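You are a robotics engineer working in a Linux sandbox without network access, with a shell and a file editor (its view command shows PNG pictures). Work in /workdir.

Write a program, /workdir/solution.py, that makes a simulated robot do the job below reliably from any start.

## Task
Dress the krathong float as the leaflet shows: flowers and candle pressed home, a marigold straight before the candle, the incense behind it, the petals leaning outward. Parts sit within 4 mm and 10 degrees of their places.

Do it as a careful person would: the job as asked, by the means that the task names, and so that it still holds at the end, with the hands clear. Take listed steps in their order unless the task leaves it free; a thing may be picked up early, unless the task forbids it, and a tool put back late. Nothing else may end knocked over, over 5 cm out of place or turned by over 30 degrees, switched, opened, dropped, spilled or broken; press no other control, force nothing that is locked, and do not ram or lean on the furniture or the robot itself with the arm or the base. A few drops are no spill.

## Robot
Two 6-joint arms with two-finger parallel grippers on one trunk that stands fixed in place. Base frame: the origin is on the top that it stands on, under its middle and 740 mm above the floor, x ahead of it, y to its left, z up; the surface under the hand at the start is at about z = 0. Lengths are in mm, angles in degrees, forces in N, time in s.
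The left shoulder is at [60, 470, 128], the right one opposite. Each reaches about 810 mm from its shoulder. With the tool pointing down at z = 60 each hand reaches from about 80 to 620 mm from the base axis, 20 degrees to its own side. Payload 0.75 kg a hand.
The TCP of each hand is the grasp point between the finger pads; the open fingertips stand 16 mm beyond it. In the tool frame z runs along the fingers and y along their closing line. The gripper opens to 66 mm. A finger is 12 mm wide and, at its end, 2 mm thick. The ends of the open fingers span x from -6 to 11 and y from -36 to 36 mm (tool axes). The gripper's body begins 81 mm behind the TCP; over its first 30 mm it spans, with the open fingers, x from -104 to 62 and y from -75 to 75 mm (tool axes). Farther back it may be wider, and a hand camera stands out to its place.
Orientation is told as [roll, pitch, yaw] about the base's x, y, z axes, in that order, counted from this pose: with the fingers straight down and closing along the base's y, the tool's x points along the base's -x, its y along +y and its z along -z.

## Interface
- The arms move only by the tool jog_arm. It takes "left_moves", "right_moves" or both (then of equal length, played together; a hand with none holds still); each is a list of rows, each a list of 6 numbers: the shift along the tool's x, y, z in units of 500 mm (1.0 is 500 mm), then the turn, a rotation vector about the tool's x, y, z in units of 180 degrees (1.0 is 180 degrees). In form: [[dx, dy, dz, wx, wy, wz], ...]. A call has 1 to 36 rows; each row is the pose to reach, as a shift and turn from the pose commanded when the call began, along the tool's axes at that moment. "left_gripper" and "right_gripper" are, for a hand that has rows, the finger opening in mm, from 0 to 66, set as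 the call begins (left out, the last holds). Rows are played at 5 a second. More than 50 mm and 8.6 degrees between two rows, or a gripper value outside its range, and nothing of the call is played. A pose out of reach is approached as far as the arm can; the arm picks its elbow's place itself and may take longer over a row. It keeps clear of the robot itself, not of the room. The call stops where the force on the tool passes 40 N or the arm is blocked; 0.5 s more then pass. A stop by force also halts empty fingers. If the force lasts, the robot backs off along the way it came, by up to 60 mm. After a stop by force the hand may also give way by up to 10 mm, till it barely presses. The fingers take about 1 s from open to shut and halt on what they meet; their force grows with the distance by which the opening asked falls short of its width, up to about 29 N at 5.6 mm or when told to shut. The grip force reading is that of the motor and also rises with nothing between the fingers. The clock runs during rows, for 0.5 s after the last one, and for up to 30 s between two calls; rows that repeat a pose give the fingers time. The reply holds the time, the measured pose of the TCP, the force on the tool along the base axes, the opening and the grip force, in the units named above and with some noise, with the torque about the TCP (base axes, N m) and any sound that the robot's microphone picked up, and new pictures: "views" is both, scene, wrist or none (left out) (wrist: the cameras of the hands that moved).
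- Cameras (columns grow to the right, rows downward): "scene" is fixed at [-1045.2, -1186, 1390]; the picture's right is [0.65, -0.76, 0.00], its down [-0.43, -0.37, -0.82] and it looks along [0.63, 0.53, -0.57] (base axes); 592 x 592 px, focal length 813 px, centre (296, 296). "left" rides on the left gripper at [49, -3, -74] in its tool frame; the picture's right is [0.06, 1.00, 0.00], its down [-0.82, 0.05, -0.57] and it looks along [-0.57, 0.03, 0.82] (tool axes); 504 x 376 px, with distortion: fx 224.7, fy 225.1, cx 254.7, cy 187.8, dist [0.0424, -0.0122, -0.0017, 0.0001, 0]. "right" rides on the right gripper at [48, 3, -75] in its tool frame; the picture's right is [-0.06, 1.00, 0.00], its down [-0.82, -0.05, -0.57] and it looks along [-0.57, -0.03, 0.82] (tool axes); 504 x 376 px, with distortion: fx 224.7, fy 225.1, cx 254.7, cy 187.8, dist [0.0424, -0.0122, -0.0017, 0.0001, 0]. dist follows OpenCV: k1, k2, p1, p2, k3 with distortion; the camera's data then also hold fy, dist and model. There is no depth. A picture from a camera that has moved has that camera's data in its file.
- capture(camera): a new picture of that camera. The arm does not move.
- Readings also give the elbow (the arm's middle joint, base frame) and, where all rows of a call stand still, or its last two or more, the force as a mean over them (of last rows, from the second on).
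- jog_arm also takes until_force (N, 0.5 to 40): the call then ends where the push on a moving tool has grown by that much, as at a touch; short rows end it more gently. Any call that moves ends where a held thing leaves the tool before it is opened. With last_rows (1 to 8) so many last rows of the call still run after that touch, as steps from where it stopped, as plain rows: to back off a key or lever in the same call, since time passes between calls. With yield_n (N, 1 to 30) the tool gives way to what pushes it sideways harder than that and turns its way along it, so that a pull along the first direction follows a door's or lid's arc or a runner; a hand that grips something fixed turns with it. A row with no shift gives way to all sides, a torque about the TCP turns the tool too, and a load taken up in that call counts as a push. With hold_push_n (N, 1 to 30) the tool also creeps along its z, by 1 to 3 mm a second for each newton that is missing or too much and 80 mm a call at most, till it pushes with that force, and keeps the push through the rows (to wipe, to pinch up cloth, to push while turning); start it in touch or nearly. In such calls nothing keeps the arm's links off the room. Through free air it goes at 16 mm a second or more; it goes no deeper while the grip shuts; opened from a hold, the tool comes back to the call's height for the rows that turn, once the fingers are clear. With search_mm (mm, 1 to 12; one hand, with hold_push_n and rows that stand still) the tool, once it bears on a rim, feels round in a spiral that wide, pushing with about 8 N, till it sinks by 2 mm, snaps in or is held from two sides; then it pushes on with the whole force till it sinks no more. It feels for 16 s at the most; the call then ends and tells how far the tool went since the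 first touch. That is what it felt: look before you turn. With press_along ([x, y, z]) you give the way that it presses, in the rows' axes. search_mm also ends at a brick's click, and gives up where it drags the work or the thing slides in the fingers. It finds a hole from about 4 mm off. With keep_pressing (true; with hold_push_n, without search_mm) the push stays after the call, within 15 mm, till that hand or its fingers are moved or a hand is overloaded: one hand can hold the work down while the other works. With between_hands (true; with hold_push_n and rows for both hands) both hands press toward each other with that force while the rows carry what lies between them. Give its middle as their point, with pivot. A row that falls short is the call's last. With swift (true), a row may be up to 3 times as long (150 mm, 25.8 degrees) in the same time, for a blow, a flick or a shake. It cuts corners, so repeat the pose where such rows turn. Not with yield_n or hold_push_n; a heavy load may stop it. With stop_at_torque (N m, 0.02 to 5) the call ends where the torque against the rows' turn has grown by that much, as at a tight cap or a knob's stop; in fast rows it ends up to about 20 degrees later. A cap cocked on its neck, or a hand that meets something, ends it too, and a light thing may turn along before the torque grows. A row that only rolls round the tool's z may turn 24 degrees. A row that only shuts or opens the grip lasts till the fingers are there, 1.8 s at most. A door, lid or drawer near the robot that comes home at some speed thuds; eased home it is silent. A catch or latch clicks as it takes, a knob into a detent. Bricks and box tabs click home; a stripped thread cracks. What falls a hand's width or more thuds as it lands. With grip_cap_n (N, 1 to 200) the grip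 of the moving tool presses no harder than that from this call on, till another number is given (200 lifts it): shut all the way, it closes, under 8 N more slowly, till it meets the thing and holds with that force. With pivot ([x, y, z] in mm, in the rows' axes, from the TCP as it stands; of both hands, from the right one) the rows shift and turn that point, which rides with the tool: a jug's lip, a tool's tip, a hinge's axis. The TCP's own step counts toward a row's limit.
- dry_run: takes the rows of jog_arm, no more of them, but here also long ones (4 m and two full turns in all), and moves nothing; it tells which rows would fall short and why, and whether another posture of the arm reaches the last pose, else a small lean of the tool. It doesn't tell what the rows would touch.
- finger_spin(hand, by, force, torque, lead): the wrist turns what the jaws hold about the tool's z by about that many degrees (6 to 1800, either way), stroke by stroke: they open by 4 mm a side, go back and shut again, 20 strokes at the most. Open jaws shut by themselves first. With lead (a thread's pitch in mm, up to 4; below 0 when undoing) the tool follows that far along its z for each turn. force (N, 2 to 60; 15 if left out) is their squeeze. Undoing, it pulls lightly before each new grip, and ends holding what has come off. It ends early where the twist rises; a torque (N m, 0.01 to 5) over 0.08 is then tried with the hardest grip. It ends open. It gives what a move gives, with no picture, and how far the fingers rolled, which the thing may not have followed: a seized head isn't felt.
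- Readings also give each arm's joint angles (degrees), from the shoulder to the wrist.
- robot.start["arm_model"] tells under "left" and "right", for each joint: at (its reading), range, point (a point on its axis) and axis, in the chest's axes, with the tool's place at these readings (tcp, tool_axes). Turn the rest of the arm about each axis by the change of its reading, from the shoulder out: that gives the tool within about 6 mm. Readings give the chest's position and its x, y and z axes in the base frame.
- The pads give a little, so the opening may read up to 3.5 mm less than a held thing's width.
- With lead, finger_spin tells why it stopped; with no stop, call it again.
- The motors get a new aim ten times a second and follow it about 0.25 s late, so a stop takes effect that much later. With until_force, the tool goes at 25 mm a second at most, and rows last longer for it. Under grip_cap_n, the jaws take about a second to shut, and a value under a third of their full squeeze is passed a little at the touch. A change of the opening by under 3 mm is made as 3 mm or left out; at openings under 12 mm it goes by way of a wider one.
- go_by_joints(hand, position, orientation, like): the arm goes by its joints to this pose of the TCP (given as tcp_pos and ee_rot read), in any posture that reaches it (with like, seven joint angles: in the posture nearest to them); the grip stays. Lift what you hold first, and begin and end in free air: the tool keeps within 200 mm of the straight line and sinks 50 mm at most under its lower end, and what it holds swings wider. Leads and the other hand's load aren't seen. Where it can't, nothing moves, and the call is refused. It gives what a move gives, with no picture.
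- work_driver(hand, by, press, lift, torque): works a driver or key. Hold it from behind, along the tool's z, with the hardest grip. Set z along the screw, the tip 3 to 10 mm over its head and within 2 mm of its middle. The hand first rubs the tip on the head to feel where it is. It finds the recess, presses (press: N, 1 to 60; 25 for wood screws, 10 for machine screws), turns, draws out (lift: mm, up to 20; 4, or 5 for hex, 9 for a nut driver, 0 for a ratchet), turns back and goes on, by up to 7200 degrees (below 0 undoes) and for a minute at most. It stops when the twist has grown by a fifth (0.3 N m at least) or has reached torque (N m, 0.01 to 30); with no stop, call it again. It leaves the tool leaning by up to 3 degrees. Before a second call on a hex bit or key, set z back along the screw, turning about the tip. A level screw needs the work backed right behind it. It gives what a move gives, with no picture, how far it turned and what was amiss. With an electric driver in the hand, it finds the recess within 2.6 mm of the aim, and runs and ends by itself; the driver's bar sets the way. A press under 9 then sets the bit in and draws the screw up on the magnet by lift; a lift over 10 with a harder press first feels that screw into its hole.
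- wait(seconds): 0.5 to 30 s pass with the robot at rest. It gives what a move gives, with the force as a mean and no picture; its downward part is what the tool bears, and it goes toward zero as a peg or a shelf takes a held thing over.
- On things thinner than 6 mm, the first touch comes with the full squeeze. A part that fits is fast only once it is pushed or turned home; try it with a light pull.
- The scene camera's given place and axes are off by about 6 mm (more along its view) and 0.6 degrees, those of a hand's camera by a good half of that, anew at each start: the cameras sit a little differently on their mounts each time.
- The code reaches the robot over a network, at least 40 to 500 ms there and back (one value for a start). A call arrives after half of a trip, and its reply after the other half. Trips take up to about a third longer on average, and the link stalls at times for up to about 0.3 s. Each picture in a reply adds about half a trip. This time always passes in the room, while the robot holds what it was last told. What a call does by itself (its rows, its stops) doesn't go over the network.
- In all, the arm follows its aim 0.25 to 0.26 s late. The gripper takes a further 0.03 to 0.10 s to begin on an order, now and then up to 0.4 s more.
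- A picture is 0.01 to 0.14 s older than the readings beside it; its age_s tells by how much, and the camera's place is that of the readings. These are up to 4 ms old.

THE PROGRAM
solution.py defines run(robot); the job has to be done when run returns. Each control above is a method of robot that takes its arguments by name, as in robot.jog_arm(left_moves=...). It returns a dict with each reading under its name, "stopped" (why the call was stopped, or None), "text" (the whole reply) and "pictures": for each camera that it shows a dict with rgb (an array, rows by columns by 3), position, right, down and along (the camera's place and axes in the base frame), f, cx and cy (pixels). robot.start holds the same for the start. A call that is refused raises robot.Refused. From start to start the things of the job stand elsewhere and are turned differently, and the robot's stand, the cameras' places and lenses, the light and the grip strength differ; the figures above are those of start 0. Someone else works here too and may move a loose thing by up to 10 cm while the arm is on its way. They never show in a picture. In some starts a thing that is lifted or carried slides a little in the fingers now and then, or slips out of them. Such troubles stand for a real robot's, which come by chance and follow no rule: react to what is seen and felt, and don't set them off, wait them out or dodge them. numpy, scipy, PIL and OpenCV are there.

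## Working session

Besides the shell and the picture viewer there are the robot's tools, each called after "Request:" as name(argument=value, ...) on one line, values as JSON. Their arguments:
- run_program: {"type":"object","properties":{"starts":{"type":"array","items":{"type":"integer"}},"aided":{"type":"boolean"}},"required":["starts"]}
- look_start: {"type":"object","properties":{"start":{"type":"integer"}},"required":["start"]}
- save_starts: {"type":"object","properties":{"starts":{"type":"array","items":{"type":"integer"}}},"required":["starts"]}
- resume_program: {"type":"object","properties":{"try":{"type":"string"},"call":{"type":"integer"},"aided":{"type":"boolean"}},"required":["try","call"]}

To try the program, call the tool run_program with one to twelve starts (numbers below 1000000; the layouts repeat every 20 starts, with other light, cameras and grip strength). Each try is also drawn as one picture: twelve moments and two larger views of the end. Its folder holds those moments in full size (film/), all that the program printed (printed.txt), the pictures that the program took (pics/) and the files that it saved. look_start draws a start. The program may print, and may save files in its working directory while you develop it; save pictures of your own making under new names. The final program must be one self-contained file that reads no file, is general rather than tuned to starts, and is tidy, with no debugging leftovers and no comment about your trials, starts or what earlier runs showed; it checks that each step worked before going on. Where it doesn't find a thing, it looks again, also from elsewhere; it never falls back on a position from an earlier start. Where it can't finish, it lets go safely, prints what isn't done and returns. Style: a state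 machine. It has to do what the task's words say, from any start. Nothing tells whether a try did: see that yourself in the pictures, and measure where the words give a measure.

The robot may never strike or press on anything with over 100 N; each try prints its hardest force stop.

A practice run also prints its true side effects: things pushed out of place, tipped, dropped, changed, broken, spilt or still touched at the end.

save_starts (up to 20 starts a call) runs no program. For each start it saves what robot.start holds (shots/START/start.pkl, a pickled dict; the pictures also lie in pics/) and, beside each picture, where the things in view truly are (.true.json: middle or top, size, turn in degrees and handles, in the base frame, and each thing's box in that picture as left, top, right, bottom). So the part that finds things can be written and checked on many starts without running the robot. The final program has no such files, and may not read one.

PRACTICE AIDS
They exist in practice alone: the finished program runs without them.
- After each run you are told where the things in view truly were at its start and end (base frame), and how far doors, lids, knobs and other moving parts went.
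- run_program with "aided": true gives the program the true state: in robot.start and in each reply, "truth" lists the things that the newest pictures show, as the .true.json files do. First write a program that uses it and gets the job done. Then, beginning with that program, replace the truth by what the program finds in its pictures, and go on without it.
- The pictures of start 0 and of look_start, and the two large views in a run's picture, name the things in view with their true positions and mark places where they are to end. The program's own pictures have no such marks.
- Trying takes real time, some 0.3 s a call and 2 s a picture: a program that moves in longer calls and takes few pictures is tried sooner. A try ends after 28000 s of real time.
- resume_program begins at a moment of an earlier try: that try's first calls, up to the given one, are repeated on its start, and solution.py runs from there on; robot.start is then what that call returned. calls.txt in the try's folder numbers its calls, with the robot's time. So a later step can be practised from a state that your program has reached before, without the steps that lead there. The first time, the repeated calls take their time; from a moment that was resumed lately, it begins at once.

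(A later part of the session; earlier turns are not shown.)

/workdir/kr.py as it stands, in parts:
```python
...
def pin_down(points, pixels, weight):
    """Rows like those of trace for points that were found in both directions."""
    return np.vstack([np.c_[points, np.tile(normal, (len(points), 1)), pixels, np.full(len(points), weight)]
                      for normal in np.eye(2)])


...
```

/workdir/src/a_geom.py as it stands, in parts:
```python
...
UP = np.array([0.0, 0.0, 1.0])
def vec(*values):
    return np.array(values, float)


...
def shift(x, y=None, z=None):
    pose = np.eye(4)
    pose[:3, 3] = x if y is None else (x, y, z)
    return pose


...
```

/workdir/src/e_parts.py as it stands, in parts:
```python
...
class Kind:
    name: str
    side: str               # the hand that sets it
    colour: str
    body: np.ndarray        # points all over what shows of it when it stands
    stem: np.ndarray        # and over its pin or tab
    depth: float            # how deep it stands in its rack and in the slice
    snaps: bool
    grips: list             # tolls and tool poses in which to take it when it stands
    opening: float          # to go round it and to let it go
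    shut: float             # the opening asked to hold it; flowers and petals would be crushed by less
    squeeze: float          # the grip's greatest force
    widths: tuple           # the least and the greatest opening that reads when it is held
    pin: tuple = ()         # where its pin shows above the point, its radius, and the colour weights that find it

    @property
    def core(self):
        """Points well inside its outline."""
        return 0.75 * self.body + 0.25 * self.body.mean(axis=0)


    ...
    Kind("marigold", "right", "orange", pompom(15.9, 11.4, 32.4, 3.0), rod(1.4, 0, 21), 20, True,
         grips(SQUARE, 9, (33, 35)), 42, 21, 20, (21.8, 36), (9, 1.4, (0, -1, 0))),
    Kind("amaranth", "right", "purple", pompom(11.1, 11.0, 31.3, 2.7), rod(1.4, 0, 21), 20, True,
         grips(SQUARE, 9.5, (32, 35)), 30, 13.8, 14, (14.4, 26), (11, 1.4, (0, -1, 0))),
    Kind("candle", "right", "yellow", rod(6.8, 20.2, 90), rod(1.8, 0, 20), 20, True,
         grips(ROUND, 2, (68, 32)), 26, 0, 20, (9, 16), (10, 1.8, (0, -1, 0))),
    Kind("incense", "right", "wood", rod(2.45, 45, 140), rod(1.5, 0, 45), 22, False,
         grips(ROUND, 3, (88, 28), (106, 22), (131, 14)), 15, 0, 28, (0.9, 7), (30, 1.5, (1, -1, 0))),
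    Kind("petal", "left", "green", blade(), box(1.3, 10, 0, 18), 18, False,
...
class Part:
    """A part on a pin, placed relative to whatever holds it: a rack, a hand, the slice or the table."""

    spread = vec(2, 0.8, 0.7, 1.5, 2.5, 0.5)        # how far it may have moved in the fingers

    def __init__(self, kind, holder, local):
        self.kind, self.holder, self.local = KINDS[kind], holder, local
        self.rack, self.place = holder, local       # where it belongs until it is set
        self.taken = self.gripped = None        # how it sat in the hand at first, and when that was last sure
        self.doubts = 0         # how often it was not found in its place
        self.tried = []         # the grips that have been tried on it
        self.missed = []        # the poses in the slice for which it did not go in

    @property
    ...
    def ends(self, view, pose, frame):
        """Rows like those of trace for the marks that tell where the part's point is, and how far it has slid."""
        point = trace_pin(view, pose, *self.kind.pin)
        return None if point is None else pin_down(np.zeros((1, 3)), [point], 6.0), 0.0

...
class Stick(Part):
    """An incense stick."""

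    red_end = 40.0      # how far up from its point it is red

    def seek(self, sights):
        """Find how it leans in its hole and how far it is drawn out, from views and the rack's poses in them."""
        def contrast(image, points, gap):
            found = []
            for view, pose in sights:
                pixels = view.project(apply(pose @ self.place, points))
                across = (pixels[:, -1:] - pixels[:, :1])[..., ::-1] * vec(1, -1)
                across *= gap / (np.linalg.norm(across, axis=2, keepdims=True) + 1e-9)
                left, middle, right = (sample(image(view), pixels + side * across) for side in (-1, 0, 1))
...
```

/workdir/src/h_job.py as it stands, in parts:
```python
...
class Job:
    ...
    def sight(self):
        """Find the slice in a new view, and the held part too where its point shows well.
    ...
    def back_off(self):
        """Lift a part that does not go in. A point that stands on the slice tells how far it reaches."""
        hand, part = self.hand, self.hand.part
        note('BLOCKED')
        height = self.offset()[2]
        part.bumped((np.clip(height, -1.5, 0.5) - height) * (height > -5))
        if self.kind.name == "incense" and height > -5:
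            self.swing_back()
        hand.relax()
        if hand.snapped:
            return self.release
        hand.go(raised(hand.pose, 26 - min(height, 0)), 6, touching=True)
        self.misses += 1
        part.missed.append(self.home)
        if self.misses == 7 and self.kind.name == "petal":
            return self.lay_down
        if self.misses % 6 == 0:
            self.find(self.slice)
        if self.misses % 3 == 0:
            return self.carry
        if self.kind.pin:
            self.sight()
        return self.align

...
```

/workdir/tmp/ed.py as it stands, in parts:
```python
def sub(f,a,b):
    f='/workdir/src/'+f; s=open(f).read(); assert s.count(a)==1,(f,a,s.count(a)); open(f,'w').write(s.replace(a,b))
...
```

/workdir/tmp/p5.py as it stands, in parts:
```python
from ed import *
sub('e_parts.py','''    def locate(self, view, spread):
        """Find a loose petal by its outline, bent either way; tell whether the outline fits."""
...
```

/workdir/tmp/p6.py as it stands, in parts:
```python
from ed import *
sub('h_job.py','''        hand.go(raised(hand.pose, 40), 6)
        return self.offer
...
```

```bash
cd /workdir && cat src/c_vision.py | sed -n 1,260p
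```

```text
# ---------------------------------------------------------------- pictures

def ramp(value, zero, one):
    return np.clip((value - zero) / (one - zero), 0.0, 1.0)


def sample(image, pixels):
    """The image's values at any array of pixel positions."""
    pixels = np.asarray(pixels, np.float32)
    count = pixels.size // 2
    grid = np.zeros((count // 64 + 1, 64, 2), np.float32)
    grid.reshape(-1, 2)[:count] = pixels.reshape(-1, 2)
    values = cv2.remap(image, grid, None, cv2.INTER_LINEAR).reshape((-1,) + image.shape[2:])
    return values[:count].reshape(pixels.shape[:-1] + image.shape[2:])


class View:
    """An undistorted picture, its colours relative to the table's, and the camera's pose."""

    def __init__(self, picture, pose, white):
        self.pose, self.focal = pose, picture["f"]
        self.centre = vec(picture["cx"], picture["cy"]) - 0.5
        lens = np.array([[self.focal, 0, self.centre[0]], [0, picture["fy"], self.centre[1]], [0, 0, 1]])
        self.matrix = lens.copy()
        self.matrix[1, 1] = self.focal
        self.size = vec(*picture["rgb"].shape[1::-1])
        maps = cv2.initUndistortRectifyMap(lens, np.asarray(picture["dist"], float), None, self.matrix,
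                                           picture["rgb"].shape[1::-1], cv2.CV_32FC1)
        self.raw = cv2.remap(picture["rgb"].astype(np.float32), *maps, cv2.INTER_LINEAR)
        self.cover = []     # bodies close before the camera: the fingers and what they hold
        self.paint(white)

    def paint(self, white):
        self.rgb = self.raw / np.float32(white)
        self.masks, self.marks = {}, None
        red, green, blue = np.moveaxis(cv2.GaussianBlur(self.rgb, (0, 0), 0.7) + 0.015, 2, 0)
        self.bright = np.maximum(np.maximum(red, green), blue)
        self.red, self.blue = np.log(red / green), np.log(blue / green)

    def mask(self, colour):
        """How surely each pixel has this colour, from 0 to 1."""
        if colour not in self.masks:
            self.masks[colour] = np.minimum.reduce(COLOURS[colour](self)).astype(np.float32)
        return self.masks[colour]

    def project(self, points):
        local = apply(inverse(self.pose), points)
        return local[..., :2] / np.maximum(local[..., 2:], 1.0) * self.focal + self.centre

    def shows(self, pixels, border=4):
        return ((pixels > border) & (pixels < self.size - 1 - border)).all(axis=-1)

    def share(self, colour, points):
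        """How much of the colour shows at each point."""
        return sample(self.mask(colour), self.project(points))

    def free_of(self, bodies):
        """A mask of what neither these convex bodies nor the hand hide."""
        free = 1 - cv2.morphologyEx(self.mask("black"), cv2.MORPH_OPEN, np.ones((15, 15), np.uint8))
        for body in self.cover + bodies:
            pixels = self.project(body)
            if np.abs(pixels).max() < 5000:
                cv2.fillConvexPoly(free, cv2.convexHull(np.round(pixels).astype(np.int32)), 0.0)
        return cv2.erode(free, np.ones((5, 5), np.uint8))

    def in_sight(self, points, free):
        pixels = self.project(points)
        return self.shows(pixels, 10) & (sample(free, pixels) > 0.5)

    def spots(self):
        """Centres and areas of small dark marks on a lighter ground."""
        if self.marks is not None:
            return self.marks
        grey = self.rgb[..., :2].mean(axis=2)
        ground = cv2.morphologyEx(grey, cv2.MORPH_CLOSE, np.ones((15, 15), np.uint8))
        dark = (grey < 0.6 * ground).astype(np.uint8)
        faint = (grey < 0.82 * ground) & (cv2.dilate(dark, np.ones((11, 11), np.uint8)) == 0)
        count, labels, boxes, _ = cv2.connectedComponentsWithStats(dark | faint)
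        found = []
        for label, (x, y, width, height, area) in enumerate(boxes[1:count], 1):
            if not (2 < area < 1200 and self.shows(vec(x, y)) and self.shows(vec(x + width, y + height))):
                continue
            window = np.s_[y - 3:y + height + 3, x - 3:x + width + 3]
            core = (labels[window] == label).astype(np.uint8)
            near = cv2.dilate(core, np.ones((5, 5), np.uint8)) > 0
            around = grey[window][(cv2.dilate(core, np.ones((7, 7), np.uint8)) > 0) & ~near]
            level = np.median(around) + 1e-3
            weight = ramp(grey[window], 0.85 * level, 0.15 * level) * near
            if level > 0.25 and np.percentile(around, 5) > 0.55 * level and weight.sum() > 0.08 * area:
                rows, columns = np.mgrid[window]
                found.append([(weight * columns).sum() / weight.sum(), (weight * rows).sum() / weight.sum(),
                              weight.sum()])
        self.marks = np.array(found).reshape(-1, 3)
        return self.marks


COLOURS = {
    "black": lambda v: [ramp(v.bright, 0.62, 0.48), ramp(np.abs(v.red), 0.42, 0.28),
                        ramp(np.abs(v.blue), 0.55, 0.4)],
    "cloth": lambda v: [ramp(v.bright, 0.5, 0.65), ramp(np.abs(v.red), 0.16, 0.08), ramp(np.abs(v.blue), 0.2, 0.1)],
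    "cream": lambda v: [ramp(v.bright, 0.85, 1.1), ramp(v.red, -0.01, -0.035), ramp(v.blue, 0.09, 0.03)],
    "pale": lambda v: [ramp(v.rgb[..., 0], 0.4, 0.55), ramp(v.red, -0.22, -0.12), ramp(v.red, 0.14, 0.06)],
    "wood": lambda v: [ramp(v.red, 0.1, 0.24), ramp(v.blue, 0.0, -0.08), ramp(v.blue, -0.85, -0.65)],
    "orange": lambda v: [ramp(v.red, 0.3, 0.4), ramp(v.blue, -0.55, -0.85)],
    "yellow": lambda v: [ramp(v.red, 0.45, 0.35), ramp(v.red, 0.0, 0.1), ramp(v.blue, -0.5, -0.8)],
    "purple": lambda v: [ramp(v.red, 0.2, 0.4), ramp(v.blue, 0.2, 0.5)],
    "red": lambda v: [ramp(v.red, 0.5, 0.9), ramp(v.blue, 0.5, 0.3), ramp(v.blue, -0.45, -0.25)],
    "green": lambda v: [ramp(v.red, -0.02, -0.18), ramp(v.blue + v.red, -0.35, -0.55)],
    "other": lambda v: [1 - v.mask("green")],
}


def silhouette(view, corners, spacing=4.0):
    """Points along the outline of a convex body, with the outward normals in the picture."""
    pixels = view.project(corners)
    order = cv2.convexHull(pixels.astype(np.float32), returnPoints=False).ravel()
    sides = pixels[np.roll(order, -1)] - pixels[order]
    spans = np.linalg.norm(sides, axis=1) + 1e-9
    shares = np.minimum(spans, 4 * np.linalg.norm(corners[np.roll(order, -1)] - corners[order], axis=1) + 1e-9)
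    ends = np.cumsum(shares)        # a side that passes close by the camera must not take all the points
    along = np.linspace(0, ends[-1], int(np.clip(ends[-1] / spacing, 12, 400)), endpoint=False) + 0.5
    side = np.minimum(np.searchsorted(ends, along), len(order) - 1)
    part = (1 - (ends[side] - along) / shares[side])[:, None]
    points = corners[order[side]] * (1 - part) + corners[np.roll(order, -1)[side]] * part
    return points, sides[side][:, ::-1] * vec(1, -1) / spans[side, None]


def trace(view, points, normals, colour, reach, ground=None):
    """Where the colour ends across an expected outline: rows of point, normal and found pixel."""
    shown = view.shows(view.project(points))
    points, normals, pixels = points[shown], normals[shown], view.project(points[shown])
    steps = np.arange(-reach - 3.0, reach + 3.1, 0.5)
    lines = pixels[:, None] + normals[:, None] * steps[:, None]
    inside = sample(view.mask(colour), lines) > 0.5
    ends = inside[:, 6:-7] & ~inside[:, 7:-6] & inside[:, 3:-10] & ~inside[:, 11:-2]
    at = np.where(ends, np.abs(steps[6:-7] + 0.25), np.inf).argmin(axis=1)
    rows = np.arange(len(points))
    window = lines[rows[:, None], at[:, None] + np.arange(14)]
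    colours = sample(view.rgb, window)
    inner, outer = colours[:, 1:4].mean(axis=1), colours[:, -4:-1].mean(axis=1)
    contrast = ((inner - outer) ** 2).sum(axis=1) + 1e-9
    filled = np.einsum("nkc,nc->nk", colours[:, 3:11] - outer[:, None], inner - outer) / contrast[:, None]
    found = window[:, 3] + normals * (0.5 * np.clip(filled, 0, 1).sum(axis=1, keepdims=True) - 0.25)
    beyond = window[:, -1]
    free = sample(view.mask(ground), beyond) > 0.5 if ground else sample(view.mask("black"), beyond) < 0.5
    good = ends[rows, at] & free & view.shows(found, 10) & (contrast > 0.002)
    return np.c_[points, normals, found, np.ones(len(points))][good]


def trace_shade(view, points, normals, reach, hues):
    """Like trace, where pale ground meets a darker mark whose red lies between two bounds."""
    steps = np.arange(-reach - 3.0, reach + 3.1, 0.5)
    lines = view.project(points)[:, None] + normals[:, None] * steps[:, None]
    level, hue = sample(view.rgb[..., 0].copy(), lines), sample(view.red, lines)[:, 9:-3]
    fall = level[:, :-4] - level[:, 4:]
    before, here, after = fall[:, 3:-5], fall[:, 4:-4], fall[:, 5:-3]
    edges = ((here >= before) & (here > after) & (level[:, 8:-4] < 0.78 * level[:, 1:-11])
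             & (sample(view.mask("pale"), lines)[:, 1:-11] > 0.5) & (hue > hues[0]) & (hue < hues[1]))
    at = (np.arange(len(points)), np.where(edges, np.abs(steps[6:-6]), np.inf).argmin(axis=1))
    finer = 0.25 * (after[at] - before[at]) / np.maximum(2 * here[at] - before[at] - after[at], 1e-6)
    found = lines[:, 6:-6][at] + normals * finer[:, None]
    return np.c_[points, normals, found, np.ones(len(points))][edges[at]]


def trace_rise(view, points, normal, reach):
    """Like trace, where the picture gets brighter most steeply along one direction."""
    steps = np.arange(-reach - 2.0, reach + 2.1, 0.5)
    pixels = view.project(points)
    level = sample(view.rgb[..., 0] + view.rgb[..., 2], pixels[:, None] + normal * steps[:, None])
    rise = np.maximum(level[:, 4:] - level[:, :-4], 0)
    share = (rise / (level[:, 4:] + level[:, :-4] + 0.1))[:, 1:-1]
    weights = rise ** 2 * (np.abs(np.arange(rise.shape[1]) - 1 - share.argmax(axis=1)[:, None]) <= 4) + 1e-12
    found = pixels + normal * (weights @ steps[2:-2] / weights.sum(axis=1))[:, None]
    return np.c_[points, np.tile(normal, (len(points), 1)), found, np.ones(len(points))][share.max(axis=1) > 0.08]


def colour_steps(view, pixel, along, before, beyond):
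    """Where the colour changes abruptly along a direction: pairs of distance from a pixel and strength."""
    steps = np.arange(-before - 2.5, beyond + 2.6, 0.5)
    band = pixel + steps[:, None, None] * along + np.arange(-2.5, 3)[:, None] * along[::-1] * vec(1, -1)
    colours = cv2.GaussianBlur(sample(view.rgb, band).mean(axis=1), (1, 7), 1.0)
    change = np.linalg.norm(colours[4:] - colours[:-4], axis=1)
    strength = 10 * change / (np.linalg.norm(colours[2:-2], axis=1) + 0.15)
    found = []
    for k in range(3, len(change) - 3):
        if strength[k] > 0.5 and change[k - 3:k + 4].argmax() == 3:
            finer = 0.25 * (change[k + 1] - change[k - 1]) / (2 * change[k] - change[k - 1] - change[k + 1])
            found.append((steps[k + 2] + finer, strength[k]))
    return found


def trace_pin(view, pose, start, radius, channels):
    """Follow a thin pin from this far above its point to where it ends; return that pixel."""
    point, shaft = view.project(apply(pose, [[0, 0, 0], [0, 0, start]]))
    span, along = length(point - shaft), unit(point - shaft)
    across = along[::-1] * vec(1, -1)
    steps, sides = np.arange(0, span + 36, 0.5), np.arange(-20, 20.1, 0.5)
    pixels = shaft + steps[:, None, None] * along + sides[:, None] * across
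    strip = cv2.GaussianBlur(sample(view.rgb, pixels) @ np.float32(channels), (0, 0), 1.0)
    gap = int(2 * radius * view.focal / length(pose[:3, 3] - view.pose[:3, 3])) + 5
    beside = np.stack([np.roll(strip, gap, axis=1), np.roll(strip, -gap, axis=1)])
    ridge, step_up = strip - beside.max(axis=0), strip - beside.min(axis=0, initial=0)
    lines = np.array([first + slope * steps for first in np.arange(-6, 6.1, 0.25)
                      for slope in np.arange(-0.16, 0.17, 0.02)])
    cells = np.stack(np.broadcast_arrays(2 * (lines - sides[0]), 2 * steps), -1)
    on_shaft = steps < max(0.8 * span, 6)
    best = np.maximum(sample(ridge, cells[:, on_shaft]), 0).sum(axis=1).argmax()
    if np.percentile(sample(ridge, cells[best, on_shaft]), 70) < 0.12:
        return None
    heights = sample(step_up, cells[best])
    level = np.median(heights[on_shaft])
    end = int((heights < 0.5 * level).argmax())
    at_hole = end >= 10 and sum(channels) < 0 and heights[end - 8:end].max() > 1.45 * level
    if end < 10 or at_hole or not view.shows(pixels[end, 40], 12):
        return None
    return shaft + (steps[end] - 0.25) * along + lines[best, end - 6] * across


def weighted(rows, weight):
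    rows[:, 7] = weight
    return rows


def pin_down(points, pixels, weight):
    """Rows like those of trace for points that were found in both directions."""
    return np.vstack([np.c_[points, np.tile(normal, (len(points), 1)), pixels, np.full(len(points), weight)]
                      for normal in np.eye(2)])


class Fit:
    """A body's pose, moved from a guess until its features lie where the picture shows them.

    match(pose, reach) gives the rows of trace; spread tells how far the guess may be off
    (a shift along and a turn about the axes of frame).
    """

    def __init__(self, view, guess, match, spread, reaches, frame):
        self.change, self.pose = np.zeros(6), guess
        prior = np.diag(1 / np.square(spread))
        for reach in reaches:
            self.rows = rows = match(self.pose, reach)
            body = apply(inverse(self.pose), rows[:, :3])
            for softness in (reach, reach / 2, reach / 4, reach / 4):
                points = apply(self.pose, body)
                pixels = view.project(points)
                self.misses = ((rows[:, 5:7] - pixels) * rows[:, 3:5]).sum(axis=1)
                slant = -((pixels - view.centre) * rows[:, 3:5]).sum(axis=1)
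                depth = apply(inverse(view.pose), points)[:, 2:]
                push = np.c_[rows[:, 3:5] * view.focal, slant] / depth @ view.pose[:3, :3].T @ frame[:3, :3]
                lever = apply(inverse(frame), points) - self.change[:3]
                slopes = np.c_[push, np.radians(np.cross(lever, push))]
                weights = rows[:, 7] / (1 + (self.misses / max(softness, 0.6)) ** 2)
                self.information = slopes.T @ (slopes * weights[:, None]) + prior
                self.change += np.linalg.solve(self.information,
                                               slopes.T @ (weights * self.misses) - prior @ self.change)
                self.pose = frame @ shift(self.change[:3]) @ rot(self.change[3:]) @ inverse(frame) @ guess
        self.count = int((np.abs(self.misses) < 1.2).sum())
        self.doubt = np.sqrt(np.diag(np.linalg.inv(self.information)))
```

```bash
cd /workdir/tmp && cat ed.py && cat > p1.py <<'EOF'
from ed import *
sub('e_parts.py', '''    pin: tuple = ()         # where its pin shows above the point, its radius, and the colour weights that find it
''', '''    pin: tuple = ()         # where its pin shows above the point, its radius, and the colour weights that find it
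    seen_end: float = 0.0   # how far above its point the pin seems to end in a picture
''')
sub('e_parts.py', '(21.8, 36), (9, 1.4, (0, -1, 0))),', '(21.8, 36), (9, 1.4, (0, -1, 0)), -0.7),')
sub('e_parts.py', '(14.4, 26), (11, 1.4, (0, -1, 0))),', '(14.4, 26), (11, 1.4, (0, -1, 0)), -0.7),')
sub('e_parts.py', '(9, 16), (10, 1.8, (0, -1, 0))),', '(9, 16), (10, 1.8, (0, -1, 0)), -1.5),')
sub('e_parts.py', '(0.9, 7), (30, 1.5, (1, -1, 0))),', '(0.9, 7), (30, 1.5, (1, -1, 0)), 1.0),')
sub('e_parts.py', 'pin_down(np.zeros((1, 3)), [point], 6.0), 0.0', 'pin_down([self.kind.seen_end * UP], [point], 6.0), 0.0')
sub('e_parts.py', '''    spread = vec(2, 0.8, 0.7, 1.5, 2.5, 0.5)        # how far it may have moved in the fingers
''', '''    spread = vec(2, 0.8, 0.7, 1.5, 2.5, 0.5)        # how far it may have moved in the fingers
    touch = (-1.5, 0.5)                             # between which heights its point is when it stands on the slice
''')
sub('e_parts.py', '''    red_end = 40.0      # how far up from its point it is red

''', '''    touch = (-0.4, 0.3)
    red_end = 40.0      # how far up from its point it is red

    def bumped(self, error):
        super().bumped(error)
        self.taken = self.taken @ shift(error * UP)

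''')
sub('h_job.py', 'np.clip(height, -1.5, 0.5) - height', 'np.clip(height, *part.touch) - height')
EOF
python p1.py && cd ..
python build.py dev && grep -n "def shift" -A8 src/a_geom.py && cat src/d_hand.py src/b_arm.py
```

```text
def sub(f,a,b):
    f='/workdir/src/'+f; s=open(f).read(); assert s.count(a)==1,(f,a,s.count(a)); open(f,'w').write(s.replace(a,b))
def between(f,a,b,new):
    f='/workdir/src/'+f; s=open(f).read(); i=s.index(a); j=s.index(b,i) if b else len(s); open(f,'w').write(s[:i]+new+s[j:])
35:def shift(x, y=None, z=None):
36-    pose = np.eye(4)
37-    pose[:3, 3] = x if y is None else (x, y, z)
38-    return pose
39-
40-
41-def _turn(i, j, angle):
42-    c, s = np.cos(np.radians(angle)), np.sin(np.radians(angle))
43-    pose = np.eye(4)
# ---------------------------------------------------------------- the hands

FINGERTIPS = vec(2, 0, 16)
FINGER_EDGE = np.array([[-5.4, -1.0], [-2.6, 15.2], [7.6, 15.2], [20.4, -22.0]])     # tool x, z
FINGER = np.array([[2 + x * half, y, z] for z, half, thick in ((16, 5.5, 2), (-30, 19.5, 17))
                   for x in (-1, 1) for y in (0, thick)])
JOINT_ERROR = vec(0.8, 0.8, 3.0, 2.0, 4.0)          # usual offsets of joints 2 to 6, degrees


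def camera_pose(picture):
    pose = shift(picture["position"])
    pose[:3, :3] = Rotation.from_matrix(np.transpose([picture[k] for k in ("right", "down", "along")])).as_matrix()
    return pose


def table_colour(views):
    """The commonest colour on the work area."""
    area = np.array([[x, y, 0.0] for x in range(120, 480, 8) for y in range(-420, 420, 8)])
    colours = np.vstack([sample(v.raw, p[v.shows(p) & (p[:, 1] < v.centre[1])])
                         for v in views for p in [v.project(area)]]) + 1.0
    logs = np.log(colours)
    marks = np.c_[logs[:, 1] / 0.25, (logs[:, [0, 2]] - logs[:, 1:2]) / 0.04]
    plain = marks[::7][np.abs(marks[::7, 1:]).max(axis=1) < 9]
    votes = [(np.abs(marks - mark).max(axis=1) < 1).sum() for mark in plain]
    return np.median(colours[np.abs(marks - plain[np.argmax(votes)]).max(axis=1) < 1.5], axis=0)


class Hand(Arm):
    """An arm with its camera. It learns from pictures where its fingers truly are."""

    def __init__(self, robot, side):
        super().__init__(robot, side)
        self.mount = self.stated_mount = inverse(self.read) @ camera_pose(robot.start["pictures"][side])
        self.white = np.full(3, 160.0)
        self.offsets = np.zeros(6)      # true joint angles less the read ones
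        self.model_doubt = vec(10.0, 4.0)       # of the height and the tilt
        self.trim = np.zeros(6)         # what the last picture added to the model
        self.trimmed_at = None
        self.part = None                # what it holds

    def model(self, read, offsets):
        q = self.solve(read)
        return self.forward(q + offsets) @ inverse(self.forward(q)) @ read

    def true(self, read):
        return nudge(self.model(read, self.offsets), self.trim)

    def reading_for(self, pose):
        return self.model(nudge(pose, -self.trim), -self.offsets)

    @property
    def pose(self):
        return self.true(self.read)

    def go(self, pose, step=25.0, **options):
        """Straight to a true pose."""
        self.follow(self.straight(self.read, self.reading_for(pose), step), **options)

    def creep(self, point, goal, beyond=0.0):
        """Lower a point of the tool to a place nearly below it, or through that place and beyond.

        Only the shoulder and the wrist move, since the other joints stick too much for small steps.
        The shoulder's motion shakes the wrist free, so that it trails its aim by its sag alone.
        """
        q, aim, lags = self.solve(self.read), self.solve(self.command), self.lags

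        def miss(change):
            pose = self.forward(q + vec(0, change[0], 0, change[1], change[2], 0))
            return (apply(self.true(pose), point) - goal) * vec(1, 1, 0.2)
        drop, roll, pitch = least_squares(miss, vec(0.1, 0, 0), bounds=([0, -5, -4], [5, 5, 4])).x
        drop += np.degrees(beyond / length((goal - self.shoulder)[:2]))
        if lags:
            lags = lags + [aim - q]
            aim[3:5] = (q + np.mean(lags, axis=0))[3:5]
        else:
            aim += (vec(0, 1, 0, 0, 0, 0) - self.load) * PLAY
        steps = int(drop / 0.4) + 2
        self.play([aim + vec(0, drop * k / steps, 0, roll, pitch, 0) for k in range(steps + 1)])
        self.load, self.lags = vec(0, 1, 0, 0, 0, 0), lags or [self.solve(self.command) - self.solve(self.read)]
        note('creep', vec(drop, roll, pitch), 'left over', goal - beyond * UP - apply(self.pose, point))

    def holds(self):
        return self.part is not None and self.width > self.part.kind.widths[0]

    def look(self):
        """A view from where the hand is now."""
        picture = self.robot.capture(camera=self.side)["pictures"][self.side]
        self.read, kept = camera_pose(picture) @ inverse(self.stated_mount), 0.0
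        if self.trimmed_at is not None:
            moved = difference(self.read, self.trimmed_at)
            kept = np.exp(-length(moved[:3]) / 250 - length(moved[3:]) / 60)
        self.trim, self.trimmed_at = self.trim * kept, self.read if kept else None
        view = View(picture, self.pose @ self.mount, self.white)
        view.read, view.doubt = self.read, self.model_doubt * np.sqrt(1.02 - kept ** 2)
        view.cover = [apply(self.pose, (FINGER + vec(0, self.width / 2, 0)) * vec(1, side, 1)) for side in (-1, 1)]
        if self.part:
            view.cover += [apply(self.part.pose, body) for body in (self.part.kind.body, self.part.kind.stem)]
        note(view)
        return view

    def level(self, view, pose):
        """Take the height and tilt at which a flat thing appears as the hand's own error."""
        tcp = self.pose[:3, 3]
        tilt = np.r_[np.zeros(3), np.degrees(np.cross(pose[:3, 2], UP))]
        pose = nudge(pose, tilt, tcp)
        self.trim, self.trimmed_at = self.trim + tilt - np.r_[0, 0, pose[2, 3], 0, 0, 0], self.read
        moved = self.pose @ self.mount @ inverse(view.pose)
        view.pose, view.cover = moved @ view.pose, [apply(moved, body) for body in view.cover]
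        return flat(pose[0, 3], pose[1, 3], heading(pose[:, 0]))

    def find_fingers(self, views):
        """Find the camera's place on the hand from the outline of the open fingertips."""
        view = copy.copy(views[0])
        view.pose, view.raw = self.mount, np.max([v.raw for v in views], axis=0)
        view.paint(self.white)

        def match(pose, reach):
            rows = []
            for side in (-0.5, 0.5):
                edge = np.insert(FINGER_EDGE, 1, side * self.width, axis=1)
                points, normals = silhouette(view, apply(pose, edge), 2.0)
                tip = apply(inverse(pose), points)[:, 2] > 0
                rows.append(trace(view, points[tip], normals[tip], "black", reach))
            return np.vstack(rows)
        fit = Fit(view, np.eye(4), match, vec(6, 3, 6, 0.1, 0.1, 0.2), (20, 10, 4, 2), shift(self.mount[:3, 3]))
        if fit.count < 40:
            raise Trouble("the fingertips do not show clearly")
        self.mount = inverse(fit.pose) @ self.mount

    def calibrate(self, views):
        """Find the joint offsets that put the table level and at zero in all these levelled views."""
        def errors(offsets):
            found = []
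            for view in views:
                error = self.model(view.read, np.r_[0, offsets]) @ self.mount @ inverse(view.pose)
                found += [apply(error, view.pose[:3, 3])[2] - view.pose[2, 3], *np.degrees(error[:2, 2]) / 0.3]
            return np.r_[found, offsets / JOINT_ERROR]
        self.offsets = np.r_[0, least_squares(errors, self.offsets[1:]).x]
        self.model_doubt, self.trim, self.trimmed_at = vec(2.0, 0.7), np.zeros(6), None


# ---------------------------------------------------------------- the arms

UPPER_ARM, FOREARM, HAND = vec(60.0, 0.0, 300.0), 300.0, 199.7
JOINT_LOW = vec(-170, -98, 24, -165, -100, -168)
JOINT_HIGH = vec(170, 66, 160, 165, 121, 168)
STIFFNESS = np.radians(vec(43, 265, 227, 10.4, 37, 10.4))      # N m per degree
PLAY = vec(0.22, 0.7, 0.45, 0.05, 0.05, 0.35)                  # half the friction band, degrees


class Trouble(Exception):
    """A step did not work out; the text says how."""


class Arm:
    """One arm. Its poses are as the motors read them; see Hand for true ones."""

    def __init__(self, robot, side):
        self.robot, self.side = robot, side
        self.signs = vec(-1, 1, 1, -1, 1, -1) if side == "left" else np.ones(6)
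        self.shoulder = robot.start["chest position"] + vec(*robot.start["arm_model"][side]["point"][1])
        self.take(robot.start)
        self.command = self.read.copy()
        self.snapped = False        # whether the part in hand has been heard to snap in, and not to pop out again
        self.sag = np.zeros(6)      # what the aim of each joint has to add for it to get there
        self.load = np.zeros(6)     # where each joint's aim lies in its friction band, -1 to 1
        self.lags = []              # by how much the joints trailed their aims after each step of a creep

    def take(self, reply):
        def reading(name):
            return np.array(reply[f"{self.side}_{name}"], float)
        roll, pitch, yaw = reading("ee_rot")
        self.read = shift(reading("tcp_pos")) @ rot_z(yaw) @ rot_y(pitch) @ rot_x(roll) @ rot_y(180)
        self.joints = reading("joint angles")[[0, 1, 3, 4, 5, 6]] * self.signs
        self.force = reading("contact_force")
        self.width = float(reading("width"))
        self.reply = reply

    def frames(self, q):
        waist = shift(self.shoulder) @ rot_z(q[0])
        upper = waist @ rot_y(q[1])
        elbow = upper @ shift(UPPER_ARM) @ rot_y(q[2])
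        roll = elbow @ shift(0, 0, FOREARM) @ rot_z(q[3])
        wrist = roll @ rot_y(q[4])
        return waist, upper, elbow, roll, wrist, wrist @ shift(0, 0, HAND) @ rot_z(q[5])

    def forward(self, q):
        return self.frames(q)[-1]

    def solve(self, pose):
        """Joint angles for a pose, elbow up; the arm stretches toward one that is too far."""
        wrist = pose[:3, 3] - HAND * pose[:3, 2] - self.shoulder
        upper, offset = length(UPPER_ARM), np.arctan2(UPPER_ARM[0], UPPER_ARM[2])
        bend = np.arccos(np.clip((wrist @ wrist - upper ** 2 - FOREARM ** 2) / (2 * upper * FOREARM), -1, 1))
        lift = np.arctan2(length(wrist[:2]), wrist[2]) - np.arctan2(FOREARM * np.sin(bend),
                                                                    upper + FOREARM * np.cos(bend))
        q = [heading(wrist), np.degrees(lift - offset), np.degrees(bend + offset)]
        m = (rot_y(-q[1] - q[2]) @ rot_z(-q[0]) @ pose)[:3, :3]
        return np.r_[q, np.degrees([np.arctan2(m[1, 2], m[0, 2]), np.arccos(np.clip(m[2, 2], -1, 1)),
                                    np.arctan2(m[2, 1], -m[2, 0])])]

    def margin(self, pose):
        """Degrees by which the pose stays inside the joints' useful ranges."""
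        q = self.solve(pose)
        return float(min((q - JOINT_LOW).min(), (JOINT_HIGH - q).min(), q[4] - 15.0))

    def send(self, poses, grip=None, **options):
        """Play commanded poses as rows and keep track of the command and the joints' friction."""
        before, aim_before, self.lags = self.joints, self.solve(self.command), []
        steps = [inverse(self.command) @ pose for pose in poses]
        options[f"{self.side}_moves"] = [np.r_[s[:3, 3] / 500, rotvec_of(s) / 180].tolist() for s in steps]
        if grip is not None:
            options[f"{self.side}_gripper"] = float(grip)
        self.take(self.robot.jog_arm(**options))
        self.snapped = (self.snapped or "snap" in self.reply["text"]) and not re.search(r"\bpop\b", self.reply["text"])
        if self.reply["stopped"] or "out of reach" in self.reply["text"]:
            self.command, self.load = self.read.copy(), np.zeros(6)
            raise Trouble(f"the {self.side} arm stopped: {self.reply['stopped'] or 'out of reach'}")
        self.command = poses[-1]
        slip = self.solve(self.command) - aim_before - (self.joints - before)
        self.load = np.clip(self.load + slip / PLAY, -1, 1)

    def play(self, aims, **options):
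        """Command these joint angles in turn, in rows and calls of a size that the robot takes."""
        poses, last = [], self.command
        for goal in map(self.forward, aims):
            change = difference(goal, last)
            count = int(max(length(change[:3]) / 48, length(change[3:]) / 8.4)) + 1
            poses += [nudge(last, change * k / count) for k in range(1, count + 1)]
            last = goal
        while poses:
            count = 1
            while count < min(len(poses), 36) and length(difference(poses[count], self.command)[3:]) < 165:
                count += 1
            self.send(poses[:count], **options)
            poses = poses[count:]

    def follow(self, path, touching=False, **options):
        """Pass through read poses, with each joint's aim led across its friction band."""
        q, load, aims = self.solve(self.read), self.load, []
        if not touching:
            self.sag = self.solve(self.command) - q - load * PLAY
        load = load * (np.abs([self.solve(pose) - q for pose in path]).max(axis=0) > 0.01)
        for pose in path:
            step = self.solve(pose) - q
            q, load = q + step, np.where(np.abs(step) > 0.05, np.sign(step), load)
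            aims.append(q + self.sag + load * PLAY)
        self.play(aims, **options)
        self.load = load

    def bear(self, path, point, force, bias=0.0):
        """Pass through read poses while a point of the tool pushes with this force."""
        aims = []
        for pose in path:
            q = self.solve(pose)
            torques = [np.cross(apply(pose, point) - frame[:3, 3], force) @ frame[:3, axis] / 1000
                       for frame, axis in zip(self.frames(q), (2, 1, 1, 2, 1, 2))]
            aims.append(q + self.sag + torques / STIFFNESS + np.sign(torques) * PLAY * (0, 1, 0, 0, 0, 0) + bias)
        self.play(aims)
        self.load = np.zeros(6)

    def lean_on(self, depth):
        """Aim the shoulder lower by about this much, to tell a joint that sticks from a touch."""
        reach = length((self.read[:3, 3] - self.shoulder)[:2])
        self.play([self.solve(self.command) + vec(0, np.degrees(depth / reach), 0, 0, 0, 0)] * 2)

    def relax(self):
        """Stop pushing, so slowly that the arm does not rebound, and stay in place."""
        aim, slack = self.solve(self.command), self.solve(self.read) + self.sag
        self.play([slack + (aim - slack) * share for share in (0.75, 0.5, 0.3, 0.15, 0.05, 0, 0)])
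        self.load = np.zeros(6)

    def grip(self, opening, **options):
        self.send([self.command] * 2, grip=opening, **options)

    def straight(self, start, goal, step):
        """Poses on a straight line; the hand turns the way that its joints allow."""
        q0, q1 = self.solve(start), self.solve(goal)
        turn = max(length(difference(goal, start)[3:]), abs(q1[5] - q0[5] - q1[0] + q0[0]))
        count = int(max(length(goal[:3, 3] - start[:3, 3]) / step, turn / 7.0)) + 1
        path = []
        for t in np.arange(1, count + 1) / count:
            pose = nudge(start, difference(goal, start) * t) if turn < 20 else self.forward(q0 + (q1 - q0) * t)
            pose[:3, 3] = start[:3, 3] * (1 - t) + goal[:3, 3] * t
            path.append(pose)
        return path
```

```bash
cd /workdir/tmp && cat lg.py | head -40; for k in marigold amaranth candle incense; do python lg.py $k 60 | tail -4; done
```

```text
from dv import *
import glob,collections,sys
from scipy.optimize import minimize
want=sys.argv[1]; depth=KINDS[want].depth
def arr(s): return np.array(s.split(),float)
rows=[]
for d in sorted(glob.glob('/workdir/runs/0[5-9]*')):
    name=d.split('/')[-1]
    if name[:3] in ('067','068','069','070','071') or len(sys.argv)>2 and name[:3]<sys.argv[2]: continue
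    try: L=load(name)
    except Exception as e: continue
    kind=None; out=[]
    for l in open(d+'/notes.txt').read().splitlines():
        m=re.match(r'\[(\d+)\] (.*)',l)
        if not m: continue
        n,t=int(m[1]),m[2]
        if 'pick cost' in t: kind=t.split()[0]; lasth=None
        if kind!=want: continue
        if t=='== enter': first=None
        if t.startswith('probe') and first is None: first=(n,arr(re.search(r'\[(.*?)\]',t)[1]))
        if t.startswith('entered'):
            e,F=[arr(x) for x in re.findall(r'\[(.*?)\]',t)]; r=L[first[0]-1]; yaw=r['right_ee_rot'][2]
            o=apply(rot_z(-yaw),first[1]); blocked=F[2]>4 and e[2]>-4.2 or e[2]>-2.8
            if blocked: lasth=e[2]
            out.append([o[0],o[1],e[2] if blocked else (lasth if name[:3]=='073' and lasth else np.nan),not blocked,wrap(yaw-r['right_joint angles'][0])])
        if t.startswith('press') and out and out[-1][3] and t.split()[1] in('7','11'): out[-1][2]=float(t.split()[-1])+depth+(0.3 if want=='incense' else -0.3)
    rows+=out
R=np.array(rows,float); R=R[~np.isnan(R[:,2])&(np.abs(R[:,2])<4)]; ok=R[:,3]>0
np.set_printoptions(precision=2)
print(len(R),ok.mean(),'h ok',R[ok,2].mean(),R[ok,2].std(),'h blocked',R[~ok,2].mean(),R[~ok,2].std())
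def nll(p):
    r=np.hypot(R[:,0]+p[0]*R[:,2]-p[1],R[:,1]-p[2]); z=(p[3]-r)/p[4]; P=0.02+0.96/(1+np.exp(-z)); return -np.where(ok,np.log(P),np.log(1-P)).sum()
f=minimize(nll,[.5,0,0,1.8,.4],method='Nelder-Mead'); print('k,x0,y0,radius,soft',f.x,f.fun)
f=minimize(lambda p:nll([.53,*p]),[0,0,1.8,.4],method='Nelder-Mead'); print('k=.53',f.x,f.fun)
print('scatter x,y',R[:,0].mean(),R[:,0].std(),R[:,1].mean(),R[:,1].std())
im=np.full((500,500,3),255,np.uint8)
for r in R: cv2.circle(im,(int(250+50*(r[0]+.53*r[2])),int(250-50*r[1])),3,(0,160,0) if r[3] else (0,0,255),-1)
cv2.circle(im,(250,250),100,(0,0,0),1); cv2.line(im,(250,0),(250,500),0); cv2.line(im,(0,250),(500,250),0); cv2.imwrite(f'lg_{want}.png',im)
a=np.radians(R[:,4])
def nll2(p):Traceback (most recent call last):
  File "/workdir/tmp/lg.py", line 28, in <module>
    R=np.array(rows,float); R=R[~np.isnan(R[:,2])&(np.abs(R[:,2])<4)]; ok=R[:,3]>0
                                          ~^^^^^
IndexError: too many indices for array: array is 1-dimensional, but 2 were indexed
Traceback (most recent call last):
  File "/workdir/tmp/lg.py", line 28, in <module>
    R=np.array(rows,float); R=R[~np.isnan(R[:,2])&(np.abs(R[:,2])<4)]; ok=R[:,3]>0
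                                          ~^^^^^
IndexError: too many indices for array: array is 1-dimensional, but 2 were indexed
Traceback (most recent call last):
  File "/workdir/tmp/lg.py", line 28, in <module>
    R=np.array(rows,float); R=R[~np.isnan(R[:,2])&(np.abs(R[:,2])<4)]; ok=R[:,3]>0
                                          ~^^^^^
IndexError: too many indices for array: array is 1-dimensional, but 2 were indexed
Traceback (most recent call last):
  File "/workdir/tmp/lg.py", line 28, in <module>
    R=np.array(rows,float); R=R[~np.isnan(R[:,2])&(np.abs(R[:,2])<4)]; ok=R[:,3]>0
                                          ~^^^^^
IndexError: too many indices for array: array is 1-dimensional, but 2 were indexed
```

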